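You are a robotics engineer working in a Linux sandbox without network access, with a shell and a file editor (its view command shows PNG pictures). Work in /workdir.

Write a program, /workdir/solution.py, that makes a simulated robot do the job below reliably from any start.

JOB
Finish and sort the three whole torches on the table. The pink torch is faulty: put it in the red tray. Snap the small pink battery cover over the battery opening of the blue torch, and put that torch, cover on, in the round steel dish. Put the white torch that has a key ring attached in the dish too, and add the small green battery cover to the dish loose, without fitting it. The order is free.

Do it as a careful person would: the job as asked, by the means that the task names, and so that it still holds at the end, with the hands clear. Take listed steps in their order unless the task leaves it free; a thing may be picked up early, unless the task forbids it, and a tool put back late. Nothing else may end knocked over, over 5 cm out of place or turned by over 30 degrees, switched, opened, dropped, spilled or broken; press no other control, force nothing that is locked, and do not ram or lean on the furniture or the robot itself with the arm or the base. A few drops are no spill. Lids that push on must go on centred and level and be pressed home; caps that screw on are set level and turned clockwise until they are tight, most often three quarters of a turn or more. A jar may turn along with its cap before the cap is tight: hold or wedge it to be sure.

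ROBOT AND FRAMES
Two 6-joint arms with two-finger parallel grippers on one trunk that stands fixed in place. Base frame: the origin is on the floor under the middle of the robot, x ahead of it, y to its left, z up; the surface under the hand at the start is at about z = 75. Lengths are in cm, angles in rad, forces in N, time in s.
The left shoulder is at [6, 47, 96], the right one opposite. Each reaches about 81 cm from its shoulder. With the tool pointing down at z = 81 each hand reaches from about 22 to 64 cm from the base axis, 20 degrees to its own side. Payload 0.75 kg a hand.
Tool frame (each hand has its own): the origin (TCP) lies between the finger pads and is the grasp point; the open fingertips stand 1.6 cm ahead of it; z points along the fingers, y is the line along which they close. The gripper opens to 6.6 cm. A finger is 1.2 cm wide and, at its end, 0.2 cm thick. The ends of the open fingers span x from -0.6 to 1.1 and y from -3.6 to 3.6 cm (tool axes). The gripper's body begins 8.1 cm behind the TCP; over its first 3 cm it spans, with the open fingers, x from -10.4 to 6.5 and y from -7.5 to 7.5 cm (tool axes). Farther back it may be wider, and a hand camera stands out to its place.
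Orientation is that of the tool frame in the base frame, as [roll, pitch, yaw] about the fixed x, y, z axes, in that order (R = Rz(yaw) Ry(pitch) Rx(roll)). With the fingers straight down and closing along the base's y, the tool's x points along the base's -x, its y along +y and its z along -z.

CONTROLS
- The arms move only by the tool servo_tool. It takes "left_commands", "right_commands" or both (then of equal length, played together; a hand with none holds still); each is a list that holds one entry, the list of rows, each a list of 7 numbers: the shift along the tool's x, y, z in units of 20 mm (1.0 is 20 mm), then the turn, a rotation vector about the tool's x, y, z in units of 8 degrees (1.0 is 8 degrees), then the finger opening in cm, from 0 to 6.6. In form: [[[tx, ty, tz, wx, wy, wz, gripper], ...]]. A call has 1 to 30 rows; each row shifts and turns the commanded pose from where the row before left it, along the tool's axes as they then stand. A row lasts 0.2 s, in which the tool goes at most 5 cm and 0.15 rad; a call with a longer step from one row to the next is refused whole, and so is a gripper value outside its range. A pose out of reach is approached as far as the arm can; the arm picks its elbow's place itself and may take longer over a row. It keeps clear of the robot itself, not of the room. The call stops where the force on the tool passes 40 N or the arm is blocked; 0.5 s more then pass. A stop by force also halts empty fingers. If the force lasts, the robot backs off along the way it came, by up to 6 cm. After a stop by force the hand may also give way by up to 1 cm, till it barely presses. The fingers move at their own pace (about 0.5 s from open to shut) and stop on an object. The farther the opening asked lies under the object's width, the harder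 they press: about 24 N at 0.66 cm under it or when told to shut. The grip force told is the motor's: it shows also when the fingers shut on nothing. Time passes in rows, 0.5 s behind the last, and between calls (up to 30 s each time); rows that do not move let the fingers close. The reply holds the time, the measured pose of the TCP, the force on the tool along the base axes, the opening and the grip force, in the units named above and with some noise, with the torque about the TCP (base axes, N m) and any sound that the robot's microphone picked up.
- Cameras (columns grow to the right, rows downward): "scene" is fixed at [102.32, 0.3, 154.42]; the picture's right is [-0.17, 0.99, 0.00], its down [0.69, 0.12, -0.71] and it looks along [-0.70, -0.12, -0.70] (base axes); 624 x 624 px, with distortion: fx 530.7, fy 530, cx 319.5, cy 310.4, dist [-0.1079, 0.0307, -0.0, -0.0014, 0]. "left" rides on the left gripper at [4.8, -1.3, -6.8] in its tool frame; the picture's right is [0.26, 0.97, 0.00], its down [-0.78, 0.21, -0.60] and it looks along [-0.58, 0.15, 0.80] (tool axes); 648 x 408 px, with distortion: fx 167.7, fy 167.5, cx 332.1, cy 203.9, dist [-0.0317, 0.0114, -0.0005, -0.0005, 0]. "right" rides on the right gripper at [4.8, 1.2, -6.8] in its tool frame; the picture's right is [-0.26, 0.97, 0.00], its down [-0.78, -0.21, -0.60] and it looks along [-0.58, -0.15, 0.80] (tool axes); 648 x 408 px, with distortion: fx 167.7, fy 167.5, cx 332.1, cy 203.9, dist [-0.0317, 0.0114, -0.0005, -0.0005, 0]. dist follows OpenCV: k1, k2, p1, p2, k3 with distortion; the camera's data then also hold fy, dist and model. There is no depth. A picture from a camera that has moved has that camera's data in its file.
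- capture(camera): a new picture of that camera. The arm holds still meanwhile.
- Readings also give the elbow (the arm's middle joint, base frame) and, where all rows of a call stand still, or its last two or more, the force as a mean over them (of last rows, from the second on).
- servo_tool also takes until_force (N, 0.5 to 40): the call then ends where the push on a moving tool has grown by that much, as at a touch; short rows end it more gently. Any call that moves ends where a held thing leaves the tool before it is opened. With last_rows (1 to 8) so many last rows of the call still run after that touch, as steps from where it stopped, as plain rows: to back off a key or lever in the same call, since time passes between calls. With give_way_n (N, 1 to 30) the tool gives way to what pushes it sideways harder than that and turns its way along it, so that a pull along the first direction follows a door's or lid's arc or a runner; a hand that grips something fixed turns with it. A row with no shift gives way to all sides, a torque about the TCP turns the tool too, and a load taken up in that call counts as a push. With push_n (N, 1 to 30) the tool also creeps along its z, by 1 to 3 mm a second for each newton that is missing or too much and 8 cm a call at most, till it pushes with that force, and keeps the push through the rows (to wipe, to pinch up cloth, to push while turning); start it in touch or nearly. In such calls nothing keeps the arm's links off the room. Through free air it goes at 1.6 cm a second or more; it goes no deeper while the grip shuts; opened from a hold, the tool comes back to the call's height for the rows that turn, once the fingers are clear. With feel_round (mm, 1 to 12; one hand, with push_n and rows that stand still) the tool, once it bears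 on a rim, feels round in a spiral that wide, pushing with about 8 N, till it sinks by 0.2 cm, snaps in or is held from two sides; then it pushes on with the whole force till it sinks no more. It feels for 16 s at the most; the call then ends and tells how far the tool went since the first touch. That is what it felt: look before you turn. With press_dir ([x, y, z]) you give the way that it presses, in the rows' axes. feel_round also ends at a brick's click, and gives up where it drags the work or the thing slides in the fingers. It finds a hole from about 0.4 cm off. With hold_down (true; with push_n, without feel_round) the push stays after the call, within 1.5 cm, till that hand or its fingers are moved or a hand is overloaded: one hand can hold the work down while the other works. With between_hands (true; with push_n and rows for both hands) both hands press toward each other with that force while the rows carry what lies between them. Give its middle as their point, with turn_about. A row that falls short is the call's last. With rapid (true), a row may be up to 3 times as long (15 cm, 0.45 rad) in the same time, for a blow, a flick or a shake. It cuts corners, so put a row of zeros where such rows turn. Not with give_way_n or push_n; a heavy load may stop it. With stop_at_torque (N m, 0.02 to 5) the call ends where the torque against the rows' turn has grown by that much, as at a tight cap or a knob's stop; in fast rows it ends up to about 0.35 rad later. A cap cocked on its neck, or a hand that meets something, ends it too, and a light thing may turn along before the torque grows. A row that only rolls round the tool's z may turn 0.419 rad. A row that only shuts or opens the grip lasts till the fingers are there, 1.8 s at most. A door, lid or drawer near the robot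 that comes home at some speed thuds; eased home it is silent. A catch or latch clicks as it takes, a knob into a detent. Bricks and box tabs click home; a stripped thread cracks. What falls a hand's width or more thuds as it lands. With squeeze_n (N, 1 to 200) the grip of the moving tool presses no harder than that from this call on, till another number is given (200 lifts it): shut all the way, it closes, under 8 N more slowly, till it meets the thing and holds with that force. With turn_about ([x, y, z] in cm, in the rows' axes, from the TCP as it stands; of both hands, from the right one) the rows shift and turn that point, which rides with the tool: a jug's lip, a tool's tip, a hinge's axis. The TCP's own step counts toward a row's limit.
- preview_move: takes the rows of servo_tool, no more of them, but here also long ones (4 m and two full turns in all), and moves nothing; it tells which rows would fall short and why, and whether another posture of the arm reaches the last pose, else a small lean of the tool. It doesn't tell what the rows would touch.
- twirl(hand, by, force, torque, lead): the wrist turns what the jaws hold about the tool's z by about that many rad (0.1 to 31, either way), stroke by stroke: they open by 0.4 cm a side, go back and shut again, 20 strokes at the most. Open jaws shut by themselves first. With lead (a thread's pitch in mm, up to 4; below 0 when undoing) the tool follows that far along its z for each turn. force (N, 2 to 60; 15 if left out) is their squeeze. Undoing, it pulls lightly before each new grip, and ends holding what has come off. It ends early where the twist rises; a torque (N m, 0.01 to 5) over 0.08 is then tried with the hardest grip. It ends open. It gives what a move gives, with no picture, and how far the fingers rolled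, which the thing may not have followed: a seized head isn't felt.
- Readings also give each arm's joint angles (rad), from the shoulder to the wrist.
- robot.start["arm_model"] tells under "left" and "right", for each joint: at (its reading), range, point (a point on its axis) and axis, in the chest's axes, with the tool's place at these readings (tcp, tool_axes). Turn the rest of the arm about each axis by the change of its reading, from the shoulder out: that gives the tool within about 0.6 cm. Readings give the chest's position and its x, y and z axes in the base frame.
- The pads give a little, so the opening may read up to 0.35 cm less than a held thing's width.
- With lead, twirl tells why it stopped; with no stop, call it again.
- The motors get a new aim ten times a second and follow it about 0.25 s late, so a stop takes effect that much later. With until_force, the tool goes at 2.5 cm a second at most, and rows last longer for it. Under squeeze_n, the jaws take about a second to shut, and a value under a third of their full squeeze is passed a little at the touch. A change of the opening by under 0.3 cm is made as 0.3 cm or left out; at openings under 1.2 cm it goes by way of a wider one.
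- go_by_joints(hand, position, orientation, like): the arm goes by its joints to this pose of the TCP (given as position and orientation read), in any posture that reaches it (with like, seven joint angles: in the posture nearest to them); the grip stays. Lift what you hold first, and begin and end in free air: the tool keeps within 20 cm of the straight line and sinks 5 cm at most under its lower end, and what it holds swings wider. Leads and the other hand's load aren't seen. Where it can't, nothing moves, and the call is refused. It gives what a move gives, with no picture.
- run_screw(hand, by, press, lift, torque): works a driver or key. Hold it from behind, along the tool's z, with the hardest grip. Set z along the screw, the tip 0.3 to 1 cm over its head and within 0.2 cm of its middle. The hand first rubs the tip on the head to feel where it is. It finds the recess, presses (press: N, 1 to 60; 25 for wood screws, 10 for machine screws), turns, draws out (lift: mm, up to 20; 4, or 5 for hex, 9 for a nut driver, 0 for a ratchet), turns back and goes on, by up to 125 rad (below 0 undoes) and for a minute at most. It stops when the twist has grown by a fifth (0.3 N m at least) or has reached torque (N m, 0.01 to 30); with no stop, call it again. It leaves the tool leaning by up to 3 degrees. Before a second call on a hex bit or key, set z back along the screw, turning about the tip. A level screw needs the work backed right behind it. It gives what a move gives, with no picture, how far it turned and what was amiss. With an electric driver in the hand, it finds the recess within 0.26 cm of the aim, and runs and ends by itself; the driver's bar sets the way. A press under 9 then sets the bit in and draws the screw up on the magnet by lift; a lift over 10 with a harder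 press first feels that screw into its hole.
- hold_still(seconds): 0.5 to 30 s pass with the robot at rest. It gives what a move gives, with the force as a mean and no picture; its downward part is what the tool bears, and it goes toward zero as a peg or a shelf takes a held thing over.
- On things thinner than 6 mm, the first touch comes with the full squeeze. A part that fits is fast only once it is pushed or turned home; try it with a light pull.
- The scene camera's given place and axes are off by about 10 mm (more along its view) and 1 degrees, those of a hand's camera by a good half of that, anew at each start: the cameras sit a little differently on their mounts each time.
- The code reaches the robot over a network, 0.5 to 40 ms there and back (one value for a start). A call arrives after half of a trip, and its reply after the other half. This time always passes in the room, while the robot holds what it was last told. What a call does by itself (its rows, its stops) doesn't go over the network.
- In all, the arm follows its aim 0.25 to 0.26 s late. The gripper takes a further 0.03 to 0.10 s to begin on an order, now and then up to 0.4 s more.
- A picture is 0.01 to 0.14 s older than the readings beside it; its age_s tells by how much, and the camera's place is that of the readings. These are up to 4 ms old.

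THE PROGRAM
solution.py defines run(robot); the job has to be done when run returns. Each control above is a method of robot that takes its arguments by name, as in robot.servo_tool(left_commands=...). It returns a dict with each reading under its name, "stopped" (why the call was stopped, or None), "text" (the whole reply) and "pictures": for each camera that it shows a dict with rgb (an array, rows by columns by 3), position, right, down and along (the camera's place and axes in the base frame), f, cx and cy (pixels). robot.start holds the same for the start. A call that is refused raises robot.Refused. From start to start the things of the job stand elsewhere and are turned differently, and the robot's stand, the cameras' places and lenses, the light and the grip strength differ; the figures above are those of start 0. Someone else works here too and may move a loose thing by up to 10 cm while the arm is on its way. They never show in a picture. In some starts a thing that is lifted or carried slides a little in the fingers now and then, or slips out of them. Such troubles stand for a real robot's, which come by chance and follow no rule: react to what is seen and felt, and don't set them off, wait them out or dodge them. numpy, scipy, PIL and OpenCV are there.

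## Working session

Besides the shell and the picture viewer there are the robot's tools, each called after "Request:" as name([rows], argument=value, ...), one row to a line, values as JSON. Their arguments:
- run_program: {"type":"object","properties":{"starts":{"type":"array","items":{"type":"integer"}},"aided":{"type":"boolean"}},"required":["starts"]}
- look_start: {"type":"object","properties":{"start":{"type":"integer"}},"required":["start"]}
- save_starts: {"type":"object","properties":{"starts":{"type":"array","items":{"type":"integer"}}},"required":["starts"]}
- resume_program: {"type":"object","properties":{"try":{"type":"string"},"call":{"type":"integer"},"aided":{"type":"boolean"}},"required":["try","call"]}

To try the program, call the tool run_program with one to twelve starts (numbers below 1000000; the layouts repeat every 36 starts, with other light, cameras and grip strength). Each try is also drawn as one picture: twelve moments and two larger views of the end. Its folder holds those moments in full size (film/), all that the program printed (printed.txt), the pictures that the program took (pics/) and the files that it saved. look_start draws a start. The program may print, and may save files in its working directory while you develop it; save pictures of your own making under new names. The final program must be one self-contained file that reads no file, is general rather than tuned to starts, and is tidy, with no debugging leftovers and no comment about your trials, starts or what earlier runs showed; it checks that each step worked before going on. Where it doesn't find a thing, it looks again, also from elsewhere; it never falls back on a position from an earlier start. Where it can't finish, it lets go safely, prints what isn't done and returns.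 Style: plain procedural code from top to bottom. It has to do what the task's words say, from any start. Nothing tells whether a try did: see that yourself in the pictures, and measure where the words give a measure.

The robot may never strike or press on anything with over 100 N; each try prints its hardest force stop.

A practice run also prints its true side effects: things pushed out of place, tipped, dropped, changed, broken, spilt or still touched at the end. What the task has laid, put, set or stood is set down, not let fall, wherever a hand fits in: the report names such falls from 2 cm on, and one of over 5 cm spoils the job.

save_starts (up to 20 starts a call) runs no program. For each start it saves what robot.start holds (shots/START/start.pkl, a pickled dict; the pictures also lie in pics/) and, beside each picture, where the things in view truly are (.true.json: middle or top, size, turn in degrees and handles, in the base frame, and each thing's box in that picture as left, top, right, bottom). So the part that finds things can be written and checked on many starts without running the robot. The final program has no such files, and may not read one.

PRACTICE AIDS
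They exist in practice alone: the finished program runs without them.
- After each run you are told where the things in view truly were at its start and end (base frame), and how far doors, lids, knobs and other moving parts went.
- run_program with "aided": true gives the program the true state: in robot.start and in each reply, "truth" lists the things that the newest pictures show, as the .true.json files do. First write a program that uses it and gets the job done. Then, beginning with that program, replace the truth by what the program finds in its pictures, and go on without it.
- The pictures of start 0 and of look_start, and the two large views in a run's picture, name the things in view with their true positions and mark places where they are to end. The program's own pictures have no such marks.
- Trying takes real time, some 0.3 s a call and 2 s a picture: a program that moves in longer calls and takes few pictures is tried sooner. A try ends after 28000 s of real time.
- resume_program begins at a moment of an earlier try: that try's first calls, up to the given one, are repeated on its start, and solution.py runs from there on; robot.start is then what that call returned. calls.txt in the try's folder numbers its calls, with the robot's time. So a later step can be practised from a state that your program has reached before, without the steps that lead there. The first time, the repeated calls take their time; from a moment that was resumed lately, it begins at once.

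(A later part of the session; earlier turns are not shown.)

```bash
cd /workdir/dev; cat act.py
```

```text
# ---------------------------------------------------------------- finding, taking and setting down

def is_taken_for_another(world, thing, pose):
    """Whether a sighting is rather another thing, or a place where a close look has twice found nothing."""
    for other in world["things"].values():
        if other is not thing and other["pose"] is not None and "flat" in other and "flat" in thing:
            if other["length"] >= thing["length"] and np.linalg.norm(other["pose"][:2, 3] - pose[:2, 3]) < 2.2:
                return other["colour"] == thing["colour"] or thing["colour"] == "white"
    return sum(np.linalg.norm(place - pose[:2, 3]) < 2 for place in thing["misses"]) >= 2


def sight(world, view, thing, middle=(46, -3), reach=(29, 47)):
    """Takes the thing's pose from a picture; tells whether it was there."""
    for merit, pose in search(view, thing, middle, reach):
        trace("  sight", thing["name"], round(merit, 2), pose)
        if merit > thing["merit"] and not is_taken_for_another(world, thing, pose):
            thing["pose"] = pose
            return True
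    return False


def find(world, thing):
    """Looks for a thing all over the table: with the scene camera, then with the hands from several places."""
    free = [arm for arm in world["arms"] if not arm["load"]]
    for arm in free:
        park(arm)
    if sight(world, scene_view(world), thing):
        return True
    for arm in free:
        side = 1 if arm["side"] == "left" else -1
        for x, y in ((30, 26), (48, 22), (48, 4), (30, 6)):
            move(arm, hand([x, y * side, 98], -0.5 * side))
            if sight(world, look(world, arm), thing, (x + 6, (y - 3) * side), 17):
                park(arm)
                return True
        park(arm)
    thing["pose"] = None
    return False


def confirm(world, arm, thing):
    """Measures a thing from close above; forgets its pose if it isn't where it was thought to be."""
    view = look(world, arm)
    if is_on_lens(thing["pose"]):
        pose, merit = refit(view, thing, thing["pose"])
    else:
        merit, pose = identify(view, thing, thing["pose"][:2, 3])
    trace("confirm", thing["name"], round(merit, 2), view["located"], pose)
    if merit < 0.6:
        thing["misses"].append(thing["pose"][:2, 3])
    thing["pose"] = pose if merit >= 0.6 else None
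    return thing["pose"] is not None


def withdraw(arm):
    """Backs the open fingers away from where they are."""
    now = tool_pose(arm)
    if not move(arm, backed(now, 4), raised(backed(now, 6), 3)):
        move(arm, raised(tool_pose(arm), 8))


def still_holds(arm):
    """Whether the load is still between the fingers; if not, the hand is cleared and the thing counts as lost."""
    load = arm["load"]
    if load and arm["opening"] > 0.55 * load["width"]:
        load["thing"]["pose"] = tool_pose(arm) @ load["pose"]
        return True
    if load:
        trace("lost", load["thing"]["name"], arm["opening"])
        load["thing"]["pose"], arm["load"] = None, None
        set_grip(arm, load["width"] + 1.5)
        withdraw(arm)
    return False


def pick(world, arm, thing, styles):
    """Takes a thing in the best of the styles, looking at it again and again on the way; tells whether it is held."""
    for other in world["arms"]:
        if other is not arm and not other["load"]:
            park(other)
    for glance in range(3):
        grip = best_grip(arm, thing, thing["pose"], styles, obstacles(world, thing))[1]
        if grip is None:
            return False
        hover = backed(thing["pose"] @ grip["tool"], HOVER)
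        if glance and np.linalg.norm(gap(tool_pose(arm), hover) * [1, 1, 1, 10, 10, 10]) < 2.5:
            break
        arm["grip"] = grip["opening"]
        if not (move(arm, hover) and confirm(world, arm, thing)):
            return False
    trace("pick", arm["side"], thing["name"], np.degrees(grip["style"][1:]), grip["style"][0], round(grip["width"], 2))
    arm["grip"] = grip["opening"]
    for back in (3.5, 0.9 if thing["flat"] else 0.4):
        through = settle(arm, backed(thing["pose"] @ grip["tool"], back), moves=2)
        view = look(world, arm)
        pose, share = refit(view, thing, thing["pose"])
        trace(" near", through, view["located"], round(share, 2), pose)
        if not through or share < 0.4 or np.linalg.norm(pose[:3, 3] - thing["pose"][:3, 3]) > 0.8:
            thing["pose"] = None
            withdraw(arm)
            return False
        thing["pose"] = pose
    tool = thing["pose"] @ grip["tool"]
    if thing["flat"]:
        thing["hollow up"] = hollowness(view, thing["pose"]) > 0.03
        trace(" hollow", round(hollowness(view, thing["pose"]), 3))
        settle(arm, raised(tool, 0.4), moves=2)
        move(arm, raised(tool, -0.25))
        relax(arm)
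    else:
        settle(arm, tool, 0.1)
    trace(" at", gap(tool_pose(arm), tool))
    return take_hold(arm, thing, grip)


def take_hold(arm, thing, grip):
    """Shuts the fingers, which squares the thing up between them; tells whether they stand as wide as it is."""
    slip = gap(inv(grip["tool"]), inv(tool_pose(arm)) @ thing["pose"]) * [1, 0, 1, 0, 1, 0]
    set_grip(arm, 0)
    arm["load"] = dict(grip, thing=thing, pose=nudged(inv(grip["tool"]), slip))
    trace(" shut", arm["opening"], round(grip["width"], 2), slip)
    if abs(arm["opening"] + 0.15 - grip["width"]) > 0.15 + 0.25 * grip["width"]:
        let_go(arm)
        thing["pose"] = None
    return still_holds(arm)


def let_go(arm, room=0.9):
    set_grip(arm, arm["opening"] + room)
    arm["load"] = None
    withdraw(arm)


def measure_load(world, arm, image=bright_blue):
    """Looks, and finds how the load has slid, pivoted and rolled between the pads.
    Returns the picture, posed in the tool's frame, and the share of the load's outline found in it."""
    load, view = arm["load"], dict(look(world, arm), pose=arm["mount"])
    axis = load["pose"][:3, 0] * [1, 0, 1] / np.linalg.norm(load["pose"][::2, 0])
    jaws = frame(load["pose"][:3, 3], np.column_stack([axis, [0, 1, 0], np.cross(axis, [0, 1, 0])]))
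    shape, flat = load["thing"]["shape"], load["thing"]["flat"]
    roll = 0.15 if shape is OPEN_TORCH and load["rest"] is STANDING else 0.002
    pose, share = fit_pose(shape, inv(jaws) @ load["pose"], [dict(view, pose=inv(jaws) @ arm["mount"])], image,
                           [0.4, 0.03, 0.05 if flat else 0.25, roll, 0.02 if flat else 0.15, 0.004], (10, 5, 3, 2, 2))
    trace(" load", view["located"], round(share, 2), gap(np.eye(4), load["tool"] @ jaws @ pose))
    if share > 0.45:
        load["pose"] = jaws @ pose
    return view, share


def carry_over(arm, goal):
    """Lifts the load and carries it to above a tool pose; tells whether it got there in the fingers."""
    lifted = [raised(pose, max(TABLE + CARRY - lowest_point(arm["load"], pose), 0)) for pose in (tool_pose(arm), goal)]
    through = move(arm, *lifted)
    return still_holds(arm) and through


def lower_onto(world, arm, pose):
    """Carries the load to a pose on the table and keeps hold of it; tells whether it got there."""
    if pose is None or not carry_over(arm, pose @ inv(arm["load"]["pose"])):
        return False
    for height in (1.0, 0.05):
        measure_load(world, arm)
        settle(arm, raised(pose @ inv(arm["load"]["pose"]), height), 0.1)
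        if not still_holds(arm):
            return False
    return True


def set_down(world, arm, places):
    """Sets the load down at the best of some places, or else right below; tells whether that went as planned."""
    load = arm["load"]
    pose = place_on_table(world, arm, places)
    trace("set down", load["thing"]["name"], pose)
    planned = lower_onto(world, arm, pose)
    if arm["load"]:
        if not planned:
            move(arm, raised(tool_pose(arm), TABLE + 0.3 - lowest_point(load, tool_pose(arm))))
            load["thing"]["pose"] = None
        let_go(arm, 2.2)
    if planned and load["rest"] is STANDING and not is_on_lens(pose):
        load["thing"]["pose"] = None                # a torch doesn't keep its balance on its narrow side
    load["thing"]["misses"] = []
    return planned


def put_back(world, arm):
    """Frees a hand."""
    if still_holds(arm):
        set_down(world, arm, table_places(world, arm["load"]["thing"], arm["load"]["rest"]))


def easiest_arm(world, thing, arms, styles):
    """The cost of taking a thing where it is, and the arm that does it best."""
    tree = obstacles(world, thing)
    return min(((best_grip(arm, thing, thing["pose"], styles, tree)[0], arm) for arm in arms), key=lambda pair: pair[0])


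def bring_in_reach(world, thing, arms, styles, places):
    """Sees to it that one of these arms can take a thing in one of these styles: where that is awkward, it is
    first moved to the best of places(). Returns that arm, or None."""
    any_style = BY_THE_EDGES if thing["flat"] else BY_THE_HEAD
    for moved in range(3):
        if thing["pose"] is None and not find(world, thing):
            return None
        cost, arm = easiest_arm(world, thing, arms, styles)
        helping_cost, helper = easiest_arm(world, thing, world["arms"], any_style)
        trace("reach", thing["name"], round(cost, 1), round(helping_cost, 1))
        if cost < min(helping_cost + 4 * (moved + 1), OUT_OF_REACH):
            return arm
        if not (pick(world, helper, thing, any_style) and set_down(world, helper, places())):
            return None
    return None


def is_in_place(world, arm, vessel):
    """Whether a vessel under the hand still stands where it was seen."""
    fits = [refit(view, vessel, vessel["pose"]) for view in (scene_view(world), look(world, arm))]
    trace(" vessel", *[(round(share, 2), gap(vessel["pose"], pose)) for pose, share in fits])
    return any(share > 0.35 and np.linalg.norm(pose[:2, 3] - vessel["pose"][:2, 3]) < 0.7 for pose, share in fits)


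def put_in(world, arm, vessel, aside):
    """Sets the load down in a vessel, which is looked at again just before; tells whether it was let go there."""
    for _ in range(3):
        if vessel["pose"] is None and not find(world, vessel):
            return False
        goal = place_in_vessel(world, arm, vessel, aside)
        trace("put in", arm["load"]["thing"]["name"], goal)
        if goal is None or not carry_over(arm, goal):
            return False
        if is_in_place(world, arm, vessel):
            break
        vessel["pose"] = None
        if not carry_over(arm, frame([*(MIDDLE - goal[:2, 3]), 0]) @ goal):
            return False
    else:
        return False
    move(arm, raised(goal, 3.8), raised(goal, 2.7))
    look(world, arm)
    for height in (2.7, 2.1, 1.5, 1.0, 0.5, 0):
        move(arm, raised(goal, height))
        trace(" down", height, gap(tool_pose(arm), raised(goal, height)), arm["force"], arm["opening"])
        if height < 2.5 and tool_pose(arm)[2, 3] - goal[2, 3] - height > 0.3:       # it has landed on something
            relax(arm)
            break
    if not still_holds(arm):
        return False
    let_go(arm)
    return True
```

```bash
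cd /workdir/dev; cat plan.py models.py col.py; cat ../mk.sh; cat spy.py
```

```text
# ---------------------------------------------------------------- planning grips and places
# A grip style is (end, pitch, roll, place): the end of the thing toward which the hand's camera lies, the lean
# of the fingers toward the thing's +x and their lean across it (rad), and the x at which they take it.

BY_THE_HEAD = [(end, pitch, roll, 2.2) for end in (1, -1) for pitch in np.radians([0, 15, -15, 30, -30])
               for roll in np.radians([0, 8, -8, 15, -15, 21, -21, 26, -26, 30, -30, 34, -34, 38, -38, 42, -42])]
BY_THE_EDGES = [(end, pitch, 0, -0.2) for end in (1, -1) for pitch in np.radians([0, 12, -12, 24, -24])]
FROM_TAIL = [(1, np.radians(40), 0, -1.1)]             # leaves the battery opening free for the other hand
FROM_SQUARE_END = [(-1, np.radians(-24), 0, -0.2)]     # faces that grip
UPENDING = [(end, np.radians(pitch), 0, -1.1)          # grips in which a torch can be stood on its lens
            for end, pitch in ((1, 24), (1, 32), (1, 40), (-1, 44), (-1, 52))]
OVERTURNING = [(-1, np.radians(-38), 0, 0.8)]          # a grip in which a cover can be stood on its round end
HOVER = 9.0                                      # how far back the hand looks before it takes a thing
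CARRY = 4.7                                      # height of a carried thing's lowest point
FLOOR = 0.4                                      # height of the vessels' floors
OUT_OF_REACH = 100.0                             # the cost of a pose that can't be had
MIDDLE = np.array([32.0, -2.0])                  # both arms reach here with ease
TRUNK_EDGE = np.array([17.5, 83.3])              # x and z of the upper front edge of the robot's trunk


def hand_points(opening):
    """Points on the fingers and on the gripper's body, in the tool frame."""
    fingers = [(x, side * (opening / 2 + y), TIP - back) for back in np.arange(0, 9.7, 0.6) for side in (-1, 1)
               for x in np.linspace(-0.5 - min(0.35 * back, 2), 0.5 + 0.17 * back, 3)
               for y in (0, min(0.2 + 0.45 * back, 3))]
    rail = [(x, y, -8.1) for x in (-4, -2, 0, 2.5) for y in np.linspace(-7.5, 7.5, 11)]
    housing = [(x, y, -8.1) for x in np.linspace(-10.4, 6.5, 13) for y in np.linspace(-3, 3, 5)]
    housing += [(-10.4, y, z) for z in (-9.5, -11) for y in np.linspace(-3, 3, 5)]
    return np.array(fingers + rail + housing)


def rest_of(thing, pose):
    """The way of resting that comes nearest to a pose; for a torch on its lens, standing."""
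    return STANDING if is_on_lens(pose) else max(thing["rests"], key=lambda rest: rest[2, :3] @ pose[2, :3])


def make_grip(thing, pose, style):
    """The tool's pose in the thing's frame for a grip style, with the thing's width and the opening to come with."""
    rest = rest_of(thing, pose)
    end, pitch, roll, place = style
    tool = frame(carry(rest, [place, 0, 0.12]), turn([roll, 0, 0]) @ hand(np.zeros(3), np.pi * (end > 0), [pitch, 0])[:3, :3])
    skin = thing["shape"]["skin"]
    width = np.ptp(carry(inv(tool) @ rest, skin[np.abs(skin[:, 0] - place) < 0.8])[:, 1])
    opening = width + 1.4 - abs(roll)
    tool = backed(tool, 0.7)
    lowest = carry(tool, [(x, y * (opening / 2 + 0.2), TIP) for x in (-0.5, 0.5) for y in (-1, 1)])[:, 2].min()
    tool = backed(tool, max((0 if thing["flat"] else 0.25 - 0.4 * abs(roll)) - lowest, 0) / -tool[2, 2])
    return {"tool": inv(rest) @ tool, "width": width, "opening": opening, "rest": rest, "style": style}


def is_within(thing, vessel):
    return (thing["pose"] is not None and vessel["pose"] is not None
            and np.linalg.norm(thing["pose"][:2, 3] - vessel["pose"][:2, 3]) < 5)


def obstacles(world, besides, target=None):
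    """A search tree over the known things and the hands that hold one, besides one thing.
    A vessel counts as filled to its rim unless it is the target or has that thing in it."""
    clouds = [np.zeros((1, 3))]
    for thing in world["things"].values():
        if thing["pose"] is not None and thing is not besides:
            clouds.append(carry(thing["pose"], thing["shape"]["skin"]))
            if "mouth" in thing["shape"] and thing is not target and not is_within(besides, thing):
                clouds.append(carry(thing["pose"], thing["shape"]["mouth"]))
    for arm in world["arms"]:
        if arm["load"] and arm["load"]["thing"] is not besides:
            clouds.append(carry(tool_pose(arm), hand_points(arm["opening"])))
    return cKDTree(np.vstack(clouds))


def crowding(tree, points, margin):
    return float((np.maximum(1 - tree.query(points, distance_upper_bound=margin)[0] / margin, 0) ** 2).sum())


def pose_cost(arm, pose, points, tree):
    """How awkward a tool pose is: far out, crowded, or with the gripper's body over the table's outskirts."""
    body = carry(pose, points)
    off_trunk = np.linalg.norm(np.maximum(body[:, ::2] - TRUNK_EDGE, 0), axis=1).min()
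    if stretch(arm, pose) > 0.985 or off_trunk < 0.8 or body[points[:, 2] < -2, 2].min() < TABLE + 0.8:
        return OUT_OF_REACH
    outlying = np.linalg.norm(carry(pose, [-10, 0, -8])[:2] - MIDDLE) - np.linalg.norm(pose[:2, 3] - MIDDLE)
    return ((max(stretch(arm, pose) - 0.89, 0) / 0.06) ** 2 + max(3 - off_trunk, 0) ** 2
            + 0.02 * (outlying + 16) + crowding(tree, body, 1.0))


def cheapest(options):
    """Of (cost, pairs of an arm and a tool pose, anything) the cheapest whose poses the joints can take, or None."""
    for option in sorted((option for option in options if option[0] < OUT_OF_REACH), key=lambda option: option[0]):
        if all(joints_for(arm, pose) is not None for arm, pose in option[1]):
            return option
    return None


def approach(arm, tool, points, tree):
    """The cost of taking a thing with the tool at a pose, and the poses that the arm needs for it."""
    hover = backed(tool, HOVER)
    cost = pose_cost(arm, tool, points, tree)
    if cost < OUT_OF_REACH and pose_cost(arm, hover, points, tree) >= OUT_OF_REACH:
        cost = OUT_OF_REACH
    return cost, [(arm, tool), (arm, hover), (arm, raised(tool, CARRY))]


def best_grip(arm, thing, pose, styles, tree):
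    """The cost of the best of these styles for taking a thing at a pose, and that grip."""
    options = []
    for style in styles:
        grip = make_grip(thing, pose, style)
        cost, needs = approach(arm, pose @ grip["tool"], hand_points(grip["opening"]), tree)
        options.append((cost + 1.5 * style[1] ** 2 + 10 * style[2] ** 2, needs, grip))
    best = cheapest(options)
    return (best[0], best[2]) if best else (OUT_OF_REACH, None)


def lowest_point(load, tool):
    return carry(tool @ load["pose"], load["thing"]["shape"]["skin"])[:, 2].min()


def table_places(world, thing, rest, yaws=ALL_ROUND[::2], next_step=lambda pose, tree: (0, [])):
    """Options for a thing's pose on free spots in front of the robot; next_step tells the cost of what is to
    follow there, and the tool poses that it needs."""
    tree, places = obstacles(world, thing), []
    for spot in level_grid((28, -20), (7, 17), 2.0, TABLE).reshape(-1, 3):
        room = tree.query(spot + [0, 0, 2])[0]
        for yaw in yaws if room > 0.5 * thing["length"] + 1.2 else ():
            pose = on_table(*spot[:2], yaw) @ rest
            cost, needs = next_step(pose, tree)
            places.append((cost + 0.04 * np.linalg.norm(spot[:2] - MIDDLE) + 0.2 * max(7 - room, 0), needs, pose))
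    return [place for place in places if place[0] < OUT_OF_REACH]


def places_to_take(world, thing, rest, arm, style):
    """Options for a thing's pose at which an arm can then take it in a style."""
    grip = make_grip(thing, rest, style)
    points = hand_points(grip["opening"] + 1)
    return table_places(world, thing, rest, ALL_ROUND, lambda pose, tree: approach(arm, pose @ grip["tool"], points, tree))


def place_on_table(world, arm, places):
    """The one of these places at which the arm best sets its load down, or None."""
    load = arm["load"]
    tree, points, options = obstacles(world, load["thing"]), hand_points(arm["opening"] + 2), []
    for cost, needs, pose in places:
        tool = pose @ inv(load["pose"])
        own_cost, own_needs = approach(arm, tool, points, tree)
        turning = np.linalg.norm(gap(tool_pose(arm), tool)[3:])
        options.append((cost + own_cost + 0.1 * turning, own_needs + needs, pose))
    best = cheapest(options)
    return best[2] if best else None


def place_in_vessel(world, arm, vessel, aside):
    """The tool pose for setting the load down in a vessel, pointing away from the arm and `aside` (cm) of the
    middle, or None where the arm doesn't reach it."""
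    load = arm["load"]
    tree, points, options = obstacles(world, load["thing"], vessel), hand_points(arm["opening"] + 0.6), []
    middle = vessel["pose"][:2, 3]
    outward = middle - arm["chain"]["points"][0, :2]
    outward /= np.linalg.norm(outward)
    across = np.array([-outward[1], outward[0]])
    yaw, lean = yaw_and_lean(load["rest"] @ load["tool"])
    for swing in ALL_ROUND:
        for kept, extra in ((1, 0), (0.65, 0), (0.3, 0), (0.3, 0.15), (0.3, 0.3), (0, 0), (0, 0.45)):
            tool = hand(np.zeros(3), yaw + swing, kept * turn([0, 0, swing])[:2, :2] @ lean + extra * outward)
            pose = tool @ load["pose"]
            height = TABLE + FLOOR + 0.2 - lowest_point(load, tool)
            fall = height + pose[2, 3] - TABLE - FLOOR - load["thing"]["level"]
            astray = 3 * (pose[:2, 0] @ across) ** 2 + 0.15 * abs(wrapped(yaw + swing - yaw_and_lean(tool_pose(arm))[0])) + 1.5 * max(fall - 0.4, 0) ** 2
            for step in ((0, 0), (0.8, 0), (-0.8, 0), (0, 0.6), (0, -0.6)) if astray < 6 else ():
                spot = middle + step[0] * outward + (aside + step[1]) * across
                tool = frame([*(spot - pose[:2, 3]), height], tool[:3, :3])
                cost = pose_cost(arm, tool, points, tree) + astray + 0.3 * np.linalg.norm(step)
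                cost += 0.3 * crowding(tree, carry(tool @ load["pose"], load["thing"]["shape"]["skin"]), 0.5)
                options.append((cost, [(arm, tool), (arm, raised(tool, CARRY))], tool))
    best = cheapest(options)
    return best[2] if best else None


# ---------------------------------------------------------------- the things

# Cross-sections (x, half width, bottom, top) in cm. A torch's x runs from its tail to its lens and its z
# through the battery opening; a cover's x runs from its round end, with the screw hole, to its square end.
TORCH_SECTIONS = [(-3.15, 0.1, -0.18, 0.19), (-3.0, 0.5, -0.66, 0.83), (-2.6, 0.84, -1.16, 1.33),
                  (-2.0, 1.07, -1.44, 1.64), (-1.2, 1.18, -1.52, 1.76), (-0.4, 1.17, -1.54, 1.74),
                  (0.3, 1.06, -1.35, 1.5), (0.8, 1.03, -1.0, 1.21), (1.3, 1.145, -1.0, 1.27),
                  (2.2, 1.3, -1.11, 1.37), (3.15, 1.3, -1.3, 1.44)]
COVER_SECTIONS = [(-1.8, 0.03, 0.01, 0.07), (-1.7, 0.33, -0.03, 0.2), (-1.4, 0.52, -0.04, 0.25),
                  (-0.8, 0.62, -0.1, 0.36), (0.0, 0.635, -0.1, 0.38), (1.0, 0.615, -0.08, 0.35),
                  (1.65, 0.57, -0.04, 0.29), (1.8, 0.35, -0.04, 0.23)]
OPENING = [(-1.777, 0.414, 1.53), (-0.169, 0.414, 1.53), (-0.169, -0.414, 1.53), (-1.777, -0.414, 1.53)]
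TORCH = make_shape(TORCH_SECTIONS, 2.25)
OPEN_TORCH = make_shape(TORCH_SECTIONS, 2.25, OPENING)
COVER = make_shape(COVER_SECTIONS, 2.6)
STANDING = frame([0, 0, 1.5], turn([0, np.radians(7), 0]))      # a torch on its narrow side
SEAT = frame([-1.02, 0, 1.6])                                    # the fitted cover in the torch's frame


def on_table(x, y, yaw):
    return frame([x, y, TABLE], turn([0, 0, yaw]))


def heading(pose):
    return np.arctan2(pose[1, 0], pose[0, 0])


def is_on_lens(pose):
    return pose[2, 0] < -0.7


def is_lying(pose):
    return abs(pose[2, 1]) > 0.7


def bright_blue(view):
    return view["rgb"][..., 2].astype(np.float32)


def pinkness(view):
    return view["rgb"].astype(np.float32) @ np.float32([1.5, -3, 1.5])


def redness(view):
    return view["rgb"].astype(np.float32) @ np.float32([1, -1, 0])


def circle(radius, z):
    return [(radius * np.cos(angle), radius * np.sin(angle), z) for angle in np.arange(36) * np.pi / 18]


def oblong(length, width, z):
    return [(x * length / 2, y * width / 2, z) for x, y in ((1, 1), (-1, 1), (-1, -1), (1, -1))]


DISH = make_vessel(circle(5.95, 3.3), circle(4.55, 0.1), 0.4)
TRAY = make_vessel(oblong(11.7, 13.7, 3.4), oblong(10, 12, 0), 1.0)
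LYING = [frame([0, 0, 1.2], turn([roll, 0, 0])) for roll in (1.7, -1.7)]
ON_LENS = frame([0, 0, 3.15], turn([0, np.pi / 2, 0]))
TIPPING = frame([0, 0, 1.85], turn([0, np.radians(-100), 0]))    # a cover on its round end, about to fall over
ALL_ROUND = np.radians(np.arange(0, 360, 15))


def make_things():
    """What is known of each thing beforehand; its pose is None until it has been seen."""
    torch = {"shape": TORCH, "rests": [STANDING, *LYING], "yaws": ALL_ROUND, "length": 6.3, "level": 1.4, "cell": 0.22,
             "image": bright_blue, "flat": False, "merit": 0.65}
    cover = {"shape": COVER, "rests": [np.eye(4)], "yaws": ALL_ROUND, "length": 3.6, "level": 0.2, "cell": 0.16,
             "image": bright_blue, "flat": True, "merit": 0.68, "hollow up": False}
    vessel = {"rests": [np.eye(4)], "level": 3.3, "cell": 0.3, "merit": 0.6}
    things = {"dish": dict(vessel, shape=DISH, colour="pale", yaws=ALL_ROUND[:1], length=13, image=bright_blue),
              "tray": dict(vessel, shape=TRAY, colour="red", yaws=ALL_ROUND[:12], length=17, image=redness),
              "pink torch": dict(torch, colour="pink"), "white torch": dict(torch, colour="white", merit=0.72),
              "blue torch": dict(torch, colour="blue", shape=OPEN_TORCH, rests=[*torch["rests"], ON_LENS]),
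              "pink cover": dict(cover, colour="pink"), "green cover": dict(cover, colour="green")}
    return {name: dict(thing, name=name, pose=None, vessel=None, misses=[]) for name, thing in things.items()}


# ---------------------------------------------------------------- colours

GROUND = np.array([56, 57, 63.0])           # the table's dark ground in neutral light
HUES = [("white", 240, 241, 239), ("white", 244, 244, 233), ("blue", 198, 228, 246), ("blue", 140, 180, 215), ("pink", 245, 211, 228),
        ("pink", 215, 160, 185), ("pink", 150, 90, 112), ("green", 140, 224, 166), ("green", 80, 165, 105),
        ("red", 232, 100, 88), ("red", 175, 50, 42), ("other", 240, 230, 192), ("other", 125, 105, 80),
        ("other", 100, 130, 205), ("other", 100, 170, 50), ("other", 100, 160, 160)]


def colour_cast(view):
    """The tint of the picture, from the darker half of the table's ground."""
    pixels = project(view, level_grid((20, -45), (100, 180), 0.5, TABLE))
    seen = sample(cv2.blur(view["rgb"].astype(np.float32), (3, 3)), pixels)[inside(view, pixels)]
    if len(seen) < 100:
        return np.ones(3)
    coolness = (seen[:, 2] - seen[:, 0]) / (seen.sum(1) + 30)
    low, high = np.quantile(coolness, [0.7, 0.92])
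    cast = np.median(seen[(coolness >= low) & (coolness <= high)], axis=0) / GROUND
    return cast / cast.mean()


def colour_masks(view):
    """For each colour, how light the picture is where it has that colour; "pale" is any colour of a torch or
    cover, and "burnt" too bright to tell."""
    if "masks" not in view:
        rgb = cv2.GaussianBlur(view["rgb"].astype(np.float32), (0, 0), 0.6) + 1
        cast, misses = colour_cast(view), []
        for _, *hue in HUES:
            hue = np.float32(hue * cast)
            expected = rgb[..., hue.argmin(), None] * (hue / hue.min())
            misses.append(np.log(np.minimum(expected, 255) / rgb).std(-1) + (expected[..., hue.argmax()] > 380))
        misses[0] -= 0.004
        misses[1] -= 0.006
        names = np.array([hue[0] for hue in HUES])[np.argmin(misses, axis=0)]
        light = np.clip((rgb.max(-1) - 85) / 170, 0, 1)
        view["masks"] = {name: light * (names == name) for name in ("white", "blue", "pink", "green", "red", "other")}
        view["masks"]["pale"] = sum(view["masks"][name] for name in ("white", "blue", "pink", "green"))
        view["masks"]["burnt"] = view["masks"]["white"] * (rgb.max(-1) > 245)
    return view["masks"]
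#!/bin/bash
cd /workdir/dev; cat geo.py kin.py arm.py reg.py fing.py shape.py models.py col.py find.py see.py plan.py act.py job.py spy.py ${1:+$1.py} > ../solution.py; cd ..; python -m py_compile solution.py


# ---- development only
import pickle, time, os, traceback
np.set_printoptions(suppress=True,linewidth=220,precision=2)
LOG=[]; OUT=open('trace.txt','w'); QUIET=[0]
def fmt(a):
    if isinstance(a,tuple): return ' '.join(map(fmt,a))
    if isinstance(a,np.ndarray) and a.shape==(4,4): return '<%s %s>'%(a[:3,3],np.degrees(Rotation.from_matrix(a[:3,:3]).as_euler('xyz')).round(0))
    if isinstance(a,np.ndarray) and a.shape==(6,): return str(np.r_[a[:3],np.degrees(a[3:]).round(1)])
    return str(a)
def trace(*a): print(len(LOG)-1,*map(fmt,a),file=OUT,flush=True)
def log(tag,r,**extra):
    d={k:v for k,v in r.items() if k not in('pictures',)}
    d['pictures']={c:{k:(cv2.imencode('.png',v)[1] if k=='rgb' else v) for k,v in p.items()} for c,p in r.get('pictures',{}).items()}
    d['tag']=tag; d.update(extra); LOG.append(d)
def unlog(d):
    r={k:v for k,v in d.items() if k not in('tag','args')}
    r['pictures']={c:{k:(cv2.imdecode(v,cv2.IMREAD_COLOR) if k=='rgb' else v) for k,v in p.items()} for c,p in d['pictures'].items()}
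    return r
class Spy:
    def __init__(s,robot):
        s.robot=robot; s.start=robot.start; s.Refused=robot.Refused; s.old=[]
        if robot.start['clock']>0.5 and 'FRESH' not in globals():
            d,n=open('/workdir/dev/replay.txt').read().split(); s.old=pickle.load(open(f'/workdir/runs/{d}/log.pkl','rb'))[:int(n)+1]; s.start=unlog(s.old[0])
        log('start',s.start)
    def __getattr__(s,name):
        def f(**k):
            if len(LOG)<len(s.old):
                d=s.old[len(LOG)]; r=unlog(d)
                if d['tag']!=name or repr(d['args'])!=repr(k): trace('MISMATCH',name,d['tag'])
                if d['tag']!=name: raise RuntimeError('replay')
            else: r=getattr(s.robot,name)(**k)
            log(name,r,args=k)
            ex=[l for l in r['text'].split('\n') if not l.startswith(('left_','right_','chest','clock','left joints','right joints','taken','stops so far'))]
            if ex: trace('!!',' | '.join(ex)[:200])
            if r.get('truth') and name=='capture' and k['camera']!='scene':
                p=np.array(r['pictures'][k['camera']]['position'][:2])
                t=[(t['name'][:3],*t['centre'],t['yaw'],t['tilt']) for t in r['truth'] if t['name'] in('covered torch','torch','battery cover') and np.linalg.norm(p-t['centre'][:2])<11]
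                if t: trace('      T',t)
            return r
        return f
VIEWS={}; WORLD=[]
_look,_survey,_run=look,survey,run
def look(world,arm):
    v=_look(world,arm); VIEWS[len(LOG)-1]=dict(pose=v['pose'],mount=arm['mount'],located=v['located'],load=arm['load'] and arm['load']['pose']); return v
def survey(world):
    _survey(world); WORLD.append(world); trace('map',len(world['map']))
def run(robot):
    t=time.time()
    try: _run(Spy(robot))
    except Done:
        try: after(WORLD[0])
        except Exception: traceback.print_exc(); traceback.print_exc(file=OUT)
    except Exception: traceback.print_exc(); traceback.print_exc(file=OUT)
    trace('real time',round(time.time()-t))
    pickle.dump(LOG,open('log.pkl','wb'))
    pickle.dump(dict(views=VIEWS,map=[{k:w[k] for k in('rgb','lens','dist','pose','given')} for w in WORLD[0]['map']] if WORLD else None),open('views.pkl','wb'))
class Done(Exception): pass
def save(world,name):
    rb=world['robot']; world['robot']=None
    for a in world['arms']: a['robot']=None
    w=dict(world,view=world.get('view') and {k:world['view'][k] for k in('rgb','lens','dist','pose','given')},things={k:dict({f:t[f] for f in('pose','misses','hollow up') if f in t},vessel=t['vessel'] and t['vessel']['name']) for k,t in world['things'].items()},arms=[dict(a,load=a['load'] and dict(a['load'],thing=a['load']['thing']['name'])) for a in world['arms']],map=[{k:w[k] for k in('rgb','lens','dist','pose','given')} for w in world['map']])
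    pickle.dump(w,open(name+'.pkl','wb')); world['robot']=rb
    for a in world['arms']: a['robot']=rb
    trace('STATE',name) if not name.startswith('after') else None
def restore(robot,path):
    w=pickle.load(open('/workdir/runs/'+path+'.pkl','rb')); w['robot']=robot; T=make_things()
    for k,t in T.items(): t.update(w['things'][k])
    w['things']=T
    for t in T.values(): t['vessel']=t['vessel'] and T[t['vessel']]
    for a in w['arms']:
        a['robot']=robot
        if a['load']: a['load']['thing']=T[a['load']['thing']]
    WORLD.append(w); return w
SKIP=()
def after(world): pass
import warnings; warnings.filterwarnings("ignore",message="Gimbal")
```

```bash
cd /workdir/dev; cat geo.py kin.py arm.py
```

```text
import numpy as np
import cv2
from scipy.interpolate import PchipInterpolator
from scipy.ndimage import gaussian_filter1d
from scipy.optimize import least_squares
from scipy.spatial import cKDTree
from scipy.spatial.transform import Rotation

TABLE = 75.0            # height of the table top (cm)


# ---------------------------------------------------------------- poses and cameras

def frame(position, rotation=None):
    """A 4 x 4 pose."""
    pose = np.eye(4)
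    pose[:3, 3] = position
    if rotation is not None:
        pose[:3, :3] = rotation
    return pose


def turn(vector):
    return Rotation.from_rotvec(vector).as_matrix()


def nudged(pose, step):
    """The pose shifted by step[:3] and turned in place by step[3:], both in the outer axes."""
    return frame(pose[:3, 3] + step[:3], turn(step[3:6]) @ pose[:3, :3])


def gap(start, end):
    """The step that takes one pose to the other (see nudged)."""
    spin = Rotation.from_matrix(end[:3, :3] @ start[:3, :3].T).as_rotvec()
    return np.r_[end[:3, 3] - start[:3, 3], spin]


def carry(pose, points):
    return np.asarray(points, float) @ pose[:3, :3].T + pose[:3, 3]


def inv(pose):
    return frame(-pose[:3, :3].T @ pose[:3, 3], pose[:3, :3].T)


def make_view(picture):
    """A picture with its lens and the pose that the robot gives for its camera."""
    axes = np.column_stack([picture["right"], picture["down"], picture["along"]])
    pose = frame(picture["position"], Rotation.from_matrix(axes).as_matrix())
    lens = np.array([[picture["f"], 0, picture["cx"]],
                     [0, picture.get("fy", picture["f"]), picture["cy"]], [0, 0, 1]], float)
    return {"rgb": np.ascontiguousarray(picture["rgb"]), "lens": lens, "given": pose, "pose": pose.copy(),
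            "dist": np.array(picture.get("dist", np.zeros(5)), float)}


def project(view, points, pose=None):
    """Pixels of points; those behind the camera land far outside the picture."""
    local = carry(inv(view["pose"] if pose is None else pose), points)
    depth = np.maximum(local[..., 2], 1e-3)
    x, y = np.clip(local[..., 0] / depth, -4, 4), np.clip(local[..., 1] / depth, -4, 4)
    k1, k2, p1, p2, k3 = view["dist"]
    r2 = x * x + y * y
    radial = 1 + r2 * (k1 + r2 * (k2 + r2 * k3))
    u = x * radial + 2 * p1 * x * y + p2 * (r2 + 2 * x * x)
    v = y * radial + p1 * (r2 + 2 * y * y) + 2 * p2 * x * y
    lens = view["lens"]
    return np.stack([lens[0, 0] * u + lens[0, 2], lens[1, 1] * v + lens[1, 2]], -1)


def rays(view, pixels):
    """Viewing directions of pixels in the camera's axes, at depth 1."""
    pixels = np.asarray(pixels, float).reshape(-1, 1, 2)
    flat = cv2.undistortPointsIter(pixels, view["lens"], view["dist"], None, None,
                                   (cv2.TERM_CRITERIA_COUNT, 30, 0))[:, 0]
    return np.c_[flat, np.ones(len(flat))]


def on_level(pose, directions, z):
    """Where the rays of a camera meet the level z."""
    outward = directions @ pose[:3, :3].T
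    reach = (z - pose[2, 3]) / np.minimum(outward[:, 2], -1e-3)
    return pose[:3, 3] + outward * reach[:, None]


def sample(image, pixels):
    pixels = pixels.astype(np.float32)
    return cv2.remap(image, pixels[..., 0], pixels[..., 1], cv2.INTER_LINEAR, borderMode=cv2.BORDER_REPLICATE)


def inside(view, pixels, margin=2):
    height, width = view["rgb"].shape[:2]
    return ((pixels[..., 0] > margin) & (pixels[..., 0] < width - 1 - margin)
            & (pixels[..., 1] > margin) & (pixels[..., 1] < height - 1 - margin))


def level_grid(corner, shape, cell, z):
    """Points of a grid on the level z: rows go along x, columns along y."""
    x, y = np.meshgrid(corner[0] + cell * np.arange(shape[0]), corner[1] + cell * np.arange(shape[1]), indexing="ij")
    return np.stack([x, y, np.full_like(x, z)], -1)


# ---------------------------------------------------------------- arm kinematics

def make_chain(start, side):
    """The arm's six real joints in the base frame."""
    model = start["arm_model"][side]
    chest = frame(start["chest position"], np.array(start["chest axes"], float).T)
    real = [i for i, axis in enumerate(model["axis"]) if np.linalg.norm(axis) > 0.5]
    axes = np.array(model["axis"], float)[real] @ chest[:3, :3].T
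    tool = frame(model["tcp"], Rotation.from_matrix(np.array(model["tool_axes"], float).T).as_matrix())
    return {"real": real, "at": np.array(model["at"])[real], "range": np.array(model["range"])[real],
            "points": carry(chest, np.array(model["point"])[real]), "tool": chest @ tool,
            "axes": axes / np.linalg.norm(axes, axis=1, keepdims=True)}


def forward(chain, angles):
    """The tool's pose at these joint angles, and its Jacobian (cm and rad per rad)."""
    moved, points, axes = np.eye(4), [], []
    for point, axis, change in zip(chain["points"], chain["axes"], angles - chain["at"]):
        points.append(carry(moved, point))
        axes.append(moved[:3, :3] @ axis)
        spin = cv2.Rodrigues(axis * change)[0]
        moved = moved @ frame(point - spin @ point, spin)
    tool = moved @ chain["tool"]
    return tool, np.c_[np.cross(axes, tool[:3, 3] - np.array(points)), axes].T


def solve_joints(chain, pose, seed):
    """Joint angles near the seed that give the pose, or None."""
    angles, weight = np.array(seed, float), np.array([1, 1, 1, 20, 20, 20])
    for _ in range(40):
        tool, jacobian = forward(chain, angles)
        miss = gap(tool, pose) * weight
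        if np.linalg.norm(miss) < 0.003:
            return angles
        jacobian = jacobian * weight[:, None]
        step = np.linalg.solve(jacobian.T @ jacobian + 0.5 * np.eye(6), jacobian.T @ miss)
        angles += step / max(1, np.abs(step).max() / 0.4)
    return None


# ---------------------------------------------------------------- moving an arm
# The joints are soft and have friction: a joint rests `sag` off its aim, and trails it by `band`
# against the way it last went. Both are learnt while moving and taken out of the commands.
# `drift` is the step from the pose that is read to where the hand camera shows the tool to be.

STRAIGHT_DOWN = np.diag([-1.0, 1.0, -1.0])
JOINT_STEP = np.array([0.05, 0.045, 0.06, 0.09, 0.09, 0.13])      # rad in one row
WIDE = 6.6


def make_arm(robot, side, sounds):
    chain = make_chain(robot.start, side)
    arm = {"robot": robot, "side": side, "chain": chain, "joints": chain["at"], "grip": WIDE, "drift": np.zeros(6),
           "sag": np.array([0, 0.012, 0.005, 0, 0, 0]), "band": np.array([3, 17, 9, 7, 4, 3]) / 1000,
           "doubt": np.tile(np.diag([0.008, 0.004]) ** 2, (6, 1, 1)), "sounds": sounds, "load": None}
    take_readings(arm, robot.start)
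    arm["aim"] = arm["read"]
    arm["mount"] = arm["given mount"] = inv(arm["read"]) @ make_view(robot.start["pictures"][side])["given"]
    return arm


def take_readings(arm, reply):
    side = arm["side"]
    arm["read"] = frame(reply[side + "_position"], Rotation.from_euler("xyz", reply[side + "_orientation"]).as_matrix())
    angles = np.array(reply[side + "_joint angles"])[arm["chain"]["real"]]
    solved = solve_joints(arm["chain"], arm["read"], angles)
    arm["joints"] = angles if solved is None else solved
    arm["opening"], arm["force"] = reply[side + "_opening"], np.array(reply[side + "_force"])


def tool_pose(arm):
    """Where the tool truly is."""
    return nudged(arm["read"], arm["drift"])


def hand(position, yaw, lean=(0, 0)):
    """A tool pose: fingers down and turned by yaw, then leant so that they point toward lean (x, y in rad)."""
    return frame(position, turn([lean[1], -lean[0], 0]) @ turn([0, 0, yaw]) @ STRAIGHT_DOWN)


def yaw_and_lean(pose):
    along = pose[:3, 2]
    flat = np.linalg.norm(along[:2])
    lean = along[:2] / max(flat, 1e-9) * np.arctan2(flat, -along[2])
    upright = turn([-lean[1], lean[0], 0]) @ pose[:3, :3] @ STRAIGHT_DOWN
    return np.arctan2(upright[1, 0], upright[0, 0]), lean


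def wrapped(angle):
    return (angle + np.pi) % (2 * np.pi) - np.pi


def raised(pose, height):
    return frame(pose[:3, 3] + [0, 0, height], pose[:3, :3])


def backed(pose, distance):
    return pose @ frame([0, 0, -distance])


def within_range(chain, angles, margin):
    return angles is not None and bool(np.all((angles > chain["range"][:, 0] + margin)
                                              & (angles < chain["range"][:, 1] - margin)))


def stretch(arm, pose):
    """How far the wrist is from the shoulder at a tool pose, as a share of the straight arm."""
    shoulder, elbow, _, wrist = arm["chain"]["points"][1:5]
    back = carry(inv(arm["chain"]["tool"]), wrist)
    length = np.linalg.norm(elbow - shoulder) + np.linalg.norm(wrist - elbow)
    return np.linalg.norm(carry(pose, back) - shoulder) / length


def is_untwisted(angles):
    """Whether the wrist is bent its usual way, clear of the straight posture in which it flips."""
    return angles[4] > 0.2 and abs(angles[3]) < 1.6


def joints_for(arm, pose):
    """The joint angles for a tool pose, or None where it is out of reach."""
    chain = arm["chain"]
    if stretch(arm, pose) > 0.985:
        return None
    outward = pose[:2, 3] - chain["points"][0, :2]
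    seed = np.array([np.arctan2(outward[1], outward[0]) * chain["axes"][0, 2], 0.5, 1.4, 0, 1.2, 0])
    upright = forward(chain, seed)
    seed[5] = wrapped(yaw_and_lean(pose)[0] - yaw_and_lean(upright[0])[0]) * np.sign(upright[1][5, 5])
    angles = solve_joints(chain, pose, seed)
    if angles is not None:
        angles[5] = wrapped(angles[5])
    return angles if within_range(chain, angles, 0.12) and is_untwisted(angles) else None


def joint_path(arm, start, angles, end, step):
    """Joint angles along the straight way between two read poses, with the wrist turning whichever
    way its range allows; None where there is no such way."""
    (yaw, lean), (end_yaw, end_lean) = yaw_and_lean(start), yaw_and_lean(end)
    short = wrapped(end_yaw - yaw)
    for swing in (short, short - np.copysign(2 * np.pi, short)):
        count = int(np.ceil(max(np.linalg.norm(end[:3, 3] - start[:3, 3]) / step, abs(swing) / 0.12,
                                np.linalg.norm(end_lean - lean) / 0.07, 1)))
        path = [angles]
        for part in np.arange(1, count + 1) / count:
            pose = hand(start[:3, 3] + part * (end[:3, 3] - start[:3, 3]), yaw + part * swing,
                        lean + part * (end_lean - lean))
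            solved = solve_joints(arm["chain"], pose, path[-1])
            if not (within_range(arm["chain"], solved, 0.01) or part < 0.2 and solved is not None):
                break
            pieces = int(np.ceil(max(np.max(np.abs(solved - path[-1]) / JOINT_STEP), 1)))
            path += list(np.linspace(path[-1], solved, pieces + 1)[1:])
        else:
            return path[1:]
    return None


def rows_between(start, aims, grip):
    """servo_tool rows that take the commanded pose through the aims, and the pose after each row."""
    rows, poses = [], []
    for aim in aims:
        whole = gap(start, aim)
        count = int(np.ceil(max(np.linalg.norm(whole[:3]) / 4.8, np.linalg.norm(whole[3:]) / 0.145, 1)))
        for _ in range(count):
            step = start[:3, :3].T @ (whole / count).reshape(2, 3).T
            rows.append([*map(float, step[:, 0] / 2), *map(float, step[:, 1] / np.radians(8)), float(grip)])
            start = nudged(start, whole / count)
            poses.append(start)
    return rows, poses


def send(arm, aims, **options):
    """Commands the aims one after the other; tells whether all were played."""
    rows, poses = rows_between(arm["aim"], aims, arm["grip"])
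    for first in range(0, len(rows), 30):
        reply = arm["robot"].servo_tool(**{arm["side"] + "_commands": [rows[first:first + 30]]}, **options)
        take_readings(arm, reply)
        arm["aim"] = poses[:first + 30][-1]
        arm["sounds"] += [line for line in reply["text"].splitlines() if line.startswith("heard")]
        if reply["stopped"] or "out of reach" in reply["text"]:
            arm["aim"] = arm["read"] if reply["stopped"] else forward(arm["chain"], arm["joints"] - arm["sag"])[0]
            arm["doubt"][:, 0, 0] += 0.01 ** 2
            return False
    return True


def follow(arm, path, **options):
    """Leads the joints along a path, ahead by their friction, then eases the aims to where they rest."""
    start, anchor, way, aims = arm["joints"], arm["joints"], np.zeros(6), []
    for angles in path:
        moving = np.abs(angles - anchor) > 0.0008
        way = np.where(moving, np.sign(angles - anchor), way)
        anchor = np.where(moving, angles, anchor)
        led = angles - arm["sag"] + way * arm["band"]
        aims.append(forward(arm["chain"], led)[0])
    if not send(arm, aims + [aims[-1]] * 3 + [forward(arm["chain"], path[-1] - arm["sag"])[0]], **options):
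        return False
    travel = min(np.abs(path[-1] - start)[:5].max(), 0.5)
    arm["doubt"] += np.diag([0.02 * travel + 0.0005, 0.004 * travel + 0.0002]) ** 2
    for joint in np.flatnonzero(way):
        sight, doubt = np.array([1, -way[joint]]), arm["doubt"][joint]
        surprise = arm["joints"][joint] - path[-1][joint]
        gain = doubt @ sight / (sight @ doubt @ sight + 0.002 ** 2)
        arm["sag"][joint] += gain[0] * surprise
        arm["band"][joint] = max(arm["band"][joint] + gain[1] * surprise, 0.001)
        doubt -= np.outer(gain, sight @ doubt)
    return True


def move(arm, *poses, step=2.0, **options):
    """Takes the tool through true poses in straight lines; tells whether it got through."""
    start, path = arm["read"], [arm["joints"]]
    for pose in poses:
        end = nudged(pose, -arm["drift"])
        piece = joint_path(arm, start, path[-1], end, step)
        if piece is None:
            return False
        start, path = end, path + piece
    return follow(arm, path[1:], **options)


def settle(arm, pose, tolerance=0.08, moves=3):
    """Moves to a pose again and again until the readings agree with it; tells whether the moves got through."""
    for _ in range(moves):
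        if not move(arm, pose):
            return False
        if np.linalg.norm(gap(tool_pose(arm), pose)[:3]) < tolerance:
            break
    return True


def creep(arm, pose):
    """Edges down to a nearby pose in small corrections, which friction upsets least."""
    for _ in range(12):
        miss = gap(tool_pose(arm), pose)
        if np.linalg.norm(miss[:2]) < 0.05 and miss[2] > -0.12:
            return
        step = np.r_[0.5 * miss[:2], np.clip(0.6 * miss[2], -0.2, 0.15), 0.15 * miss[3:]]
        if not send(arm, [nudged(arm["aim"], step)]):
            return


def relax(arm):
    """Stops pushing on whatever the tool touches."""
    follow(arm, [arm["joints"]])


def set_grip(arm, opening):
    arm["grip"] = min(opening, WIDE)
    if not send(arm, [arm["aim"]] * 3):
        relax(arm)
```

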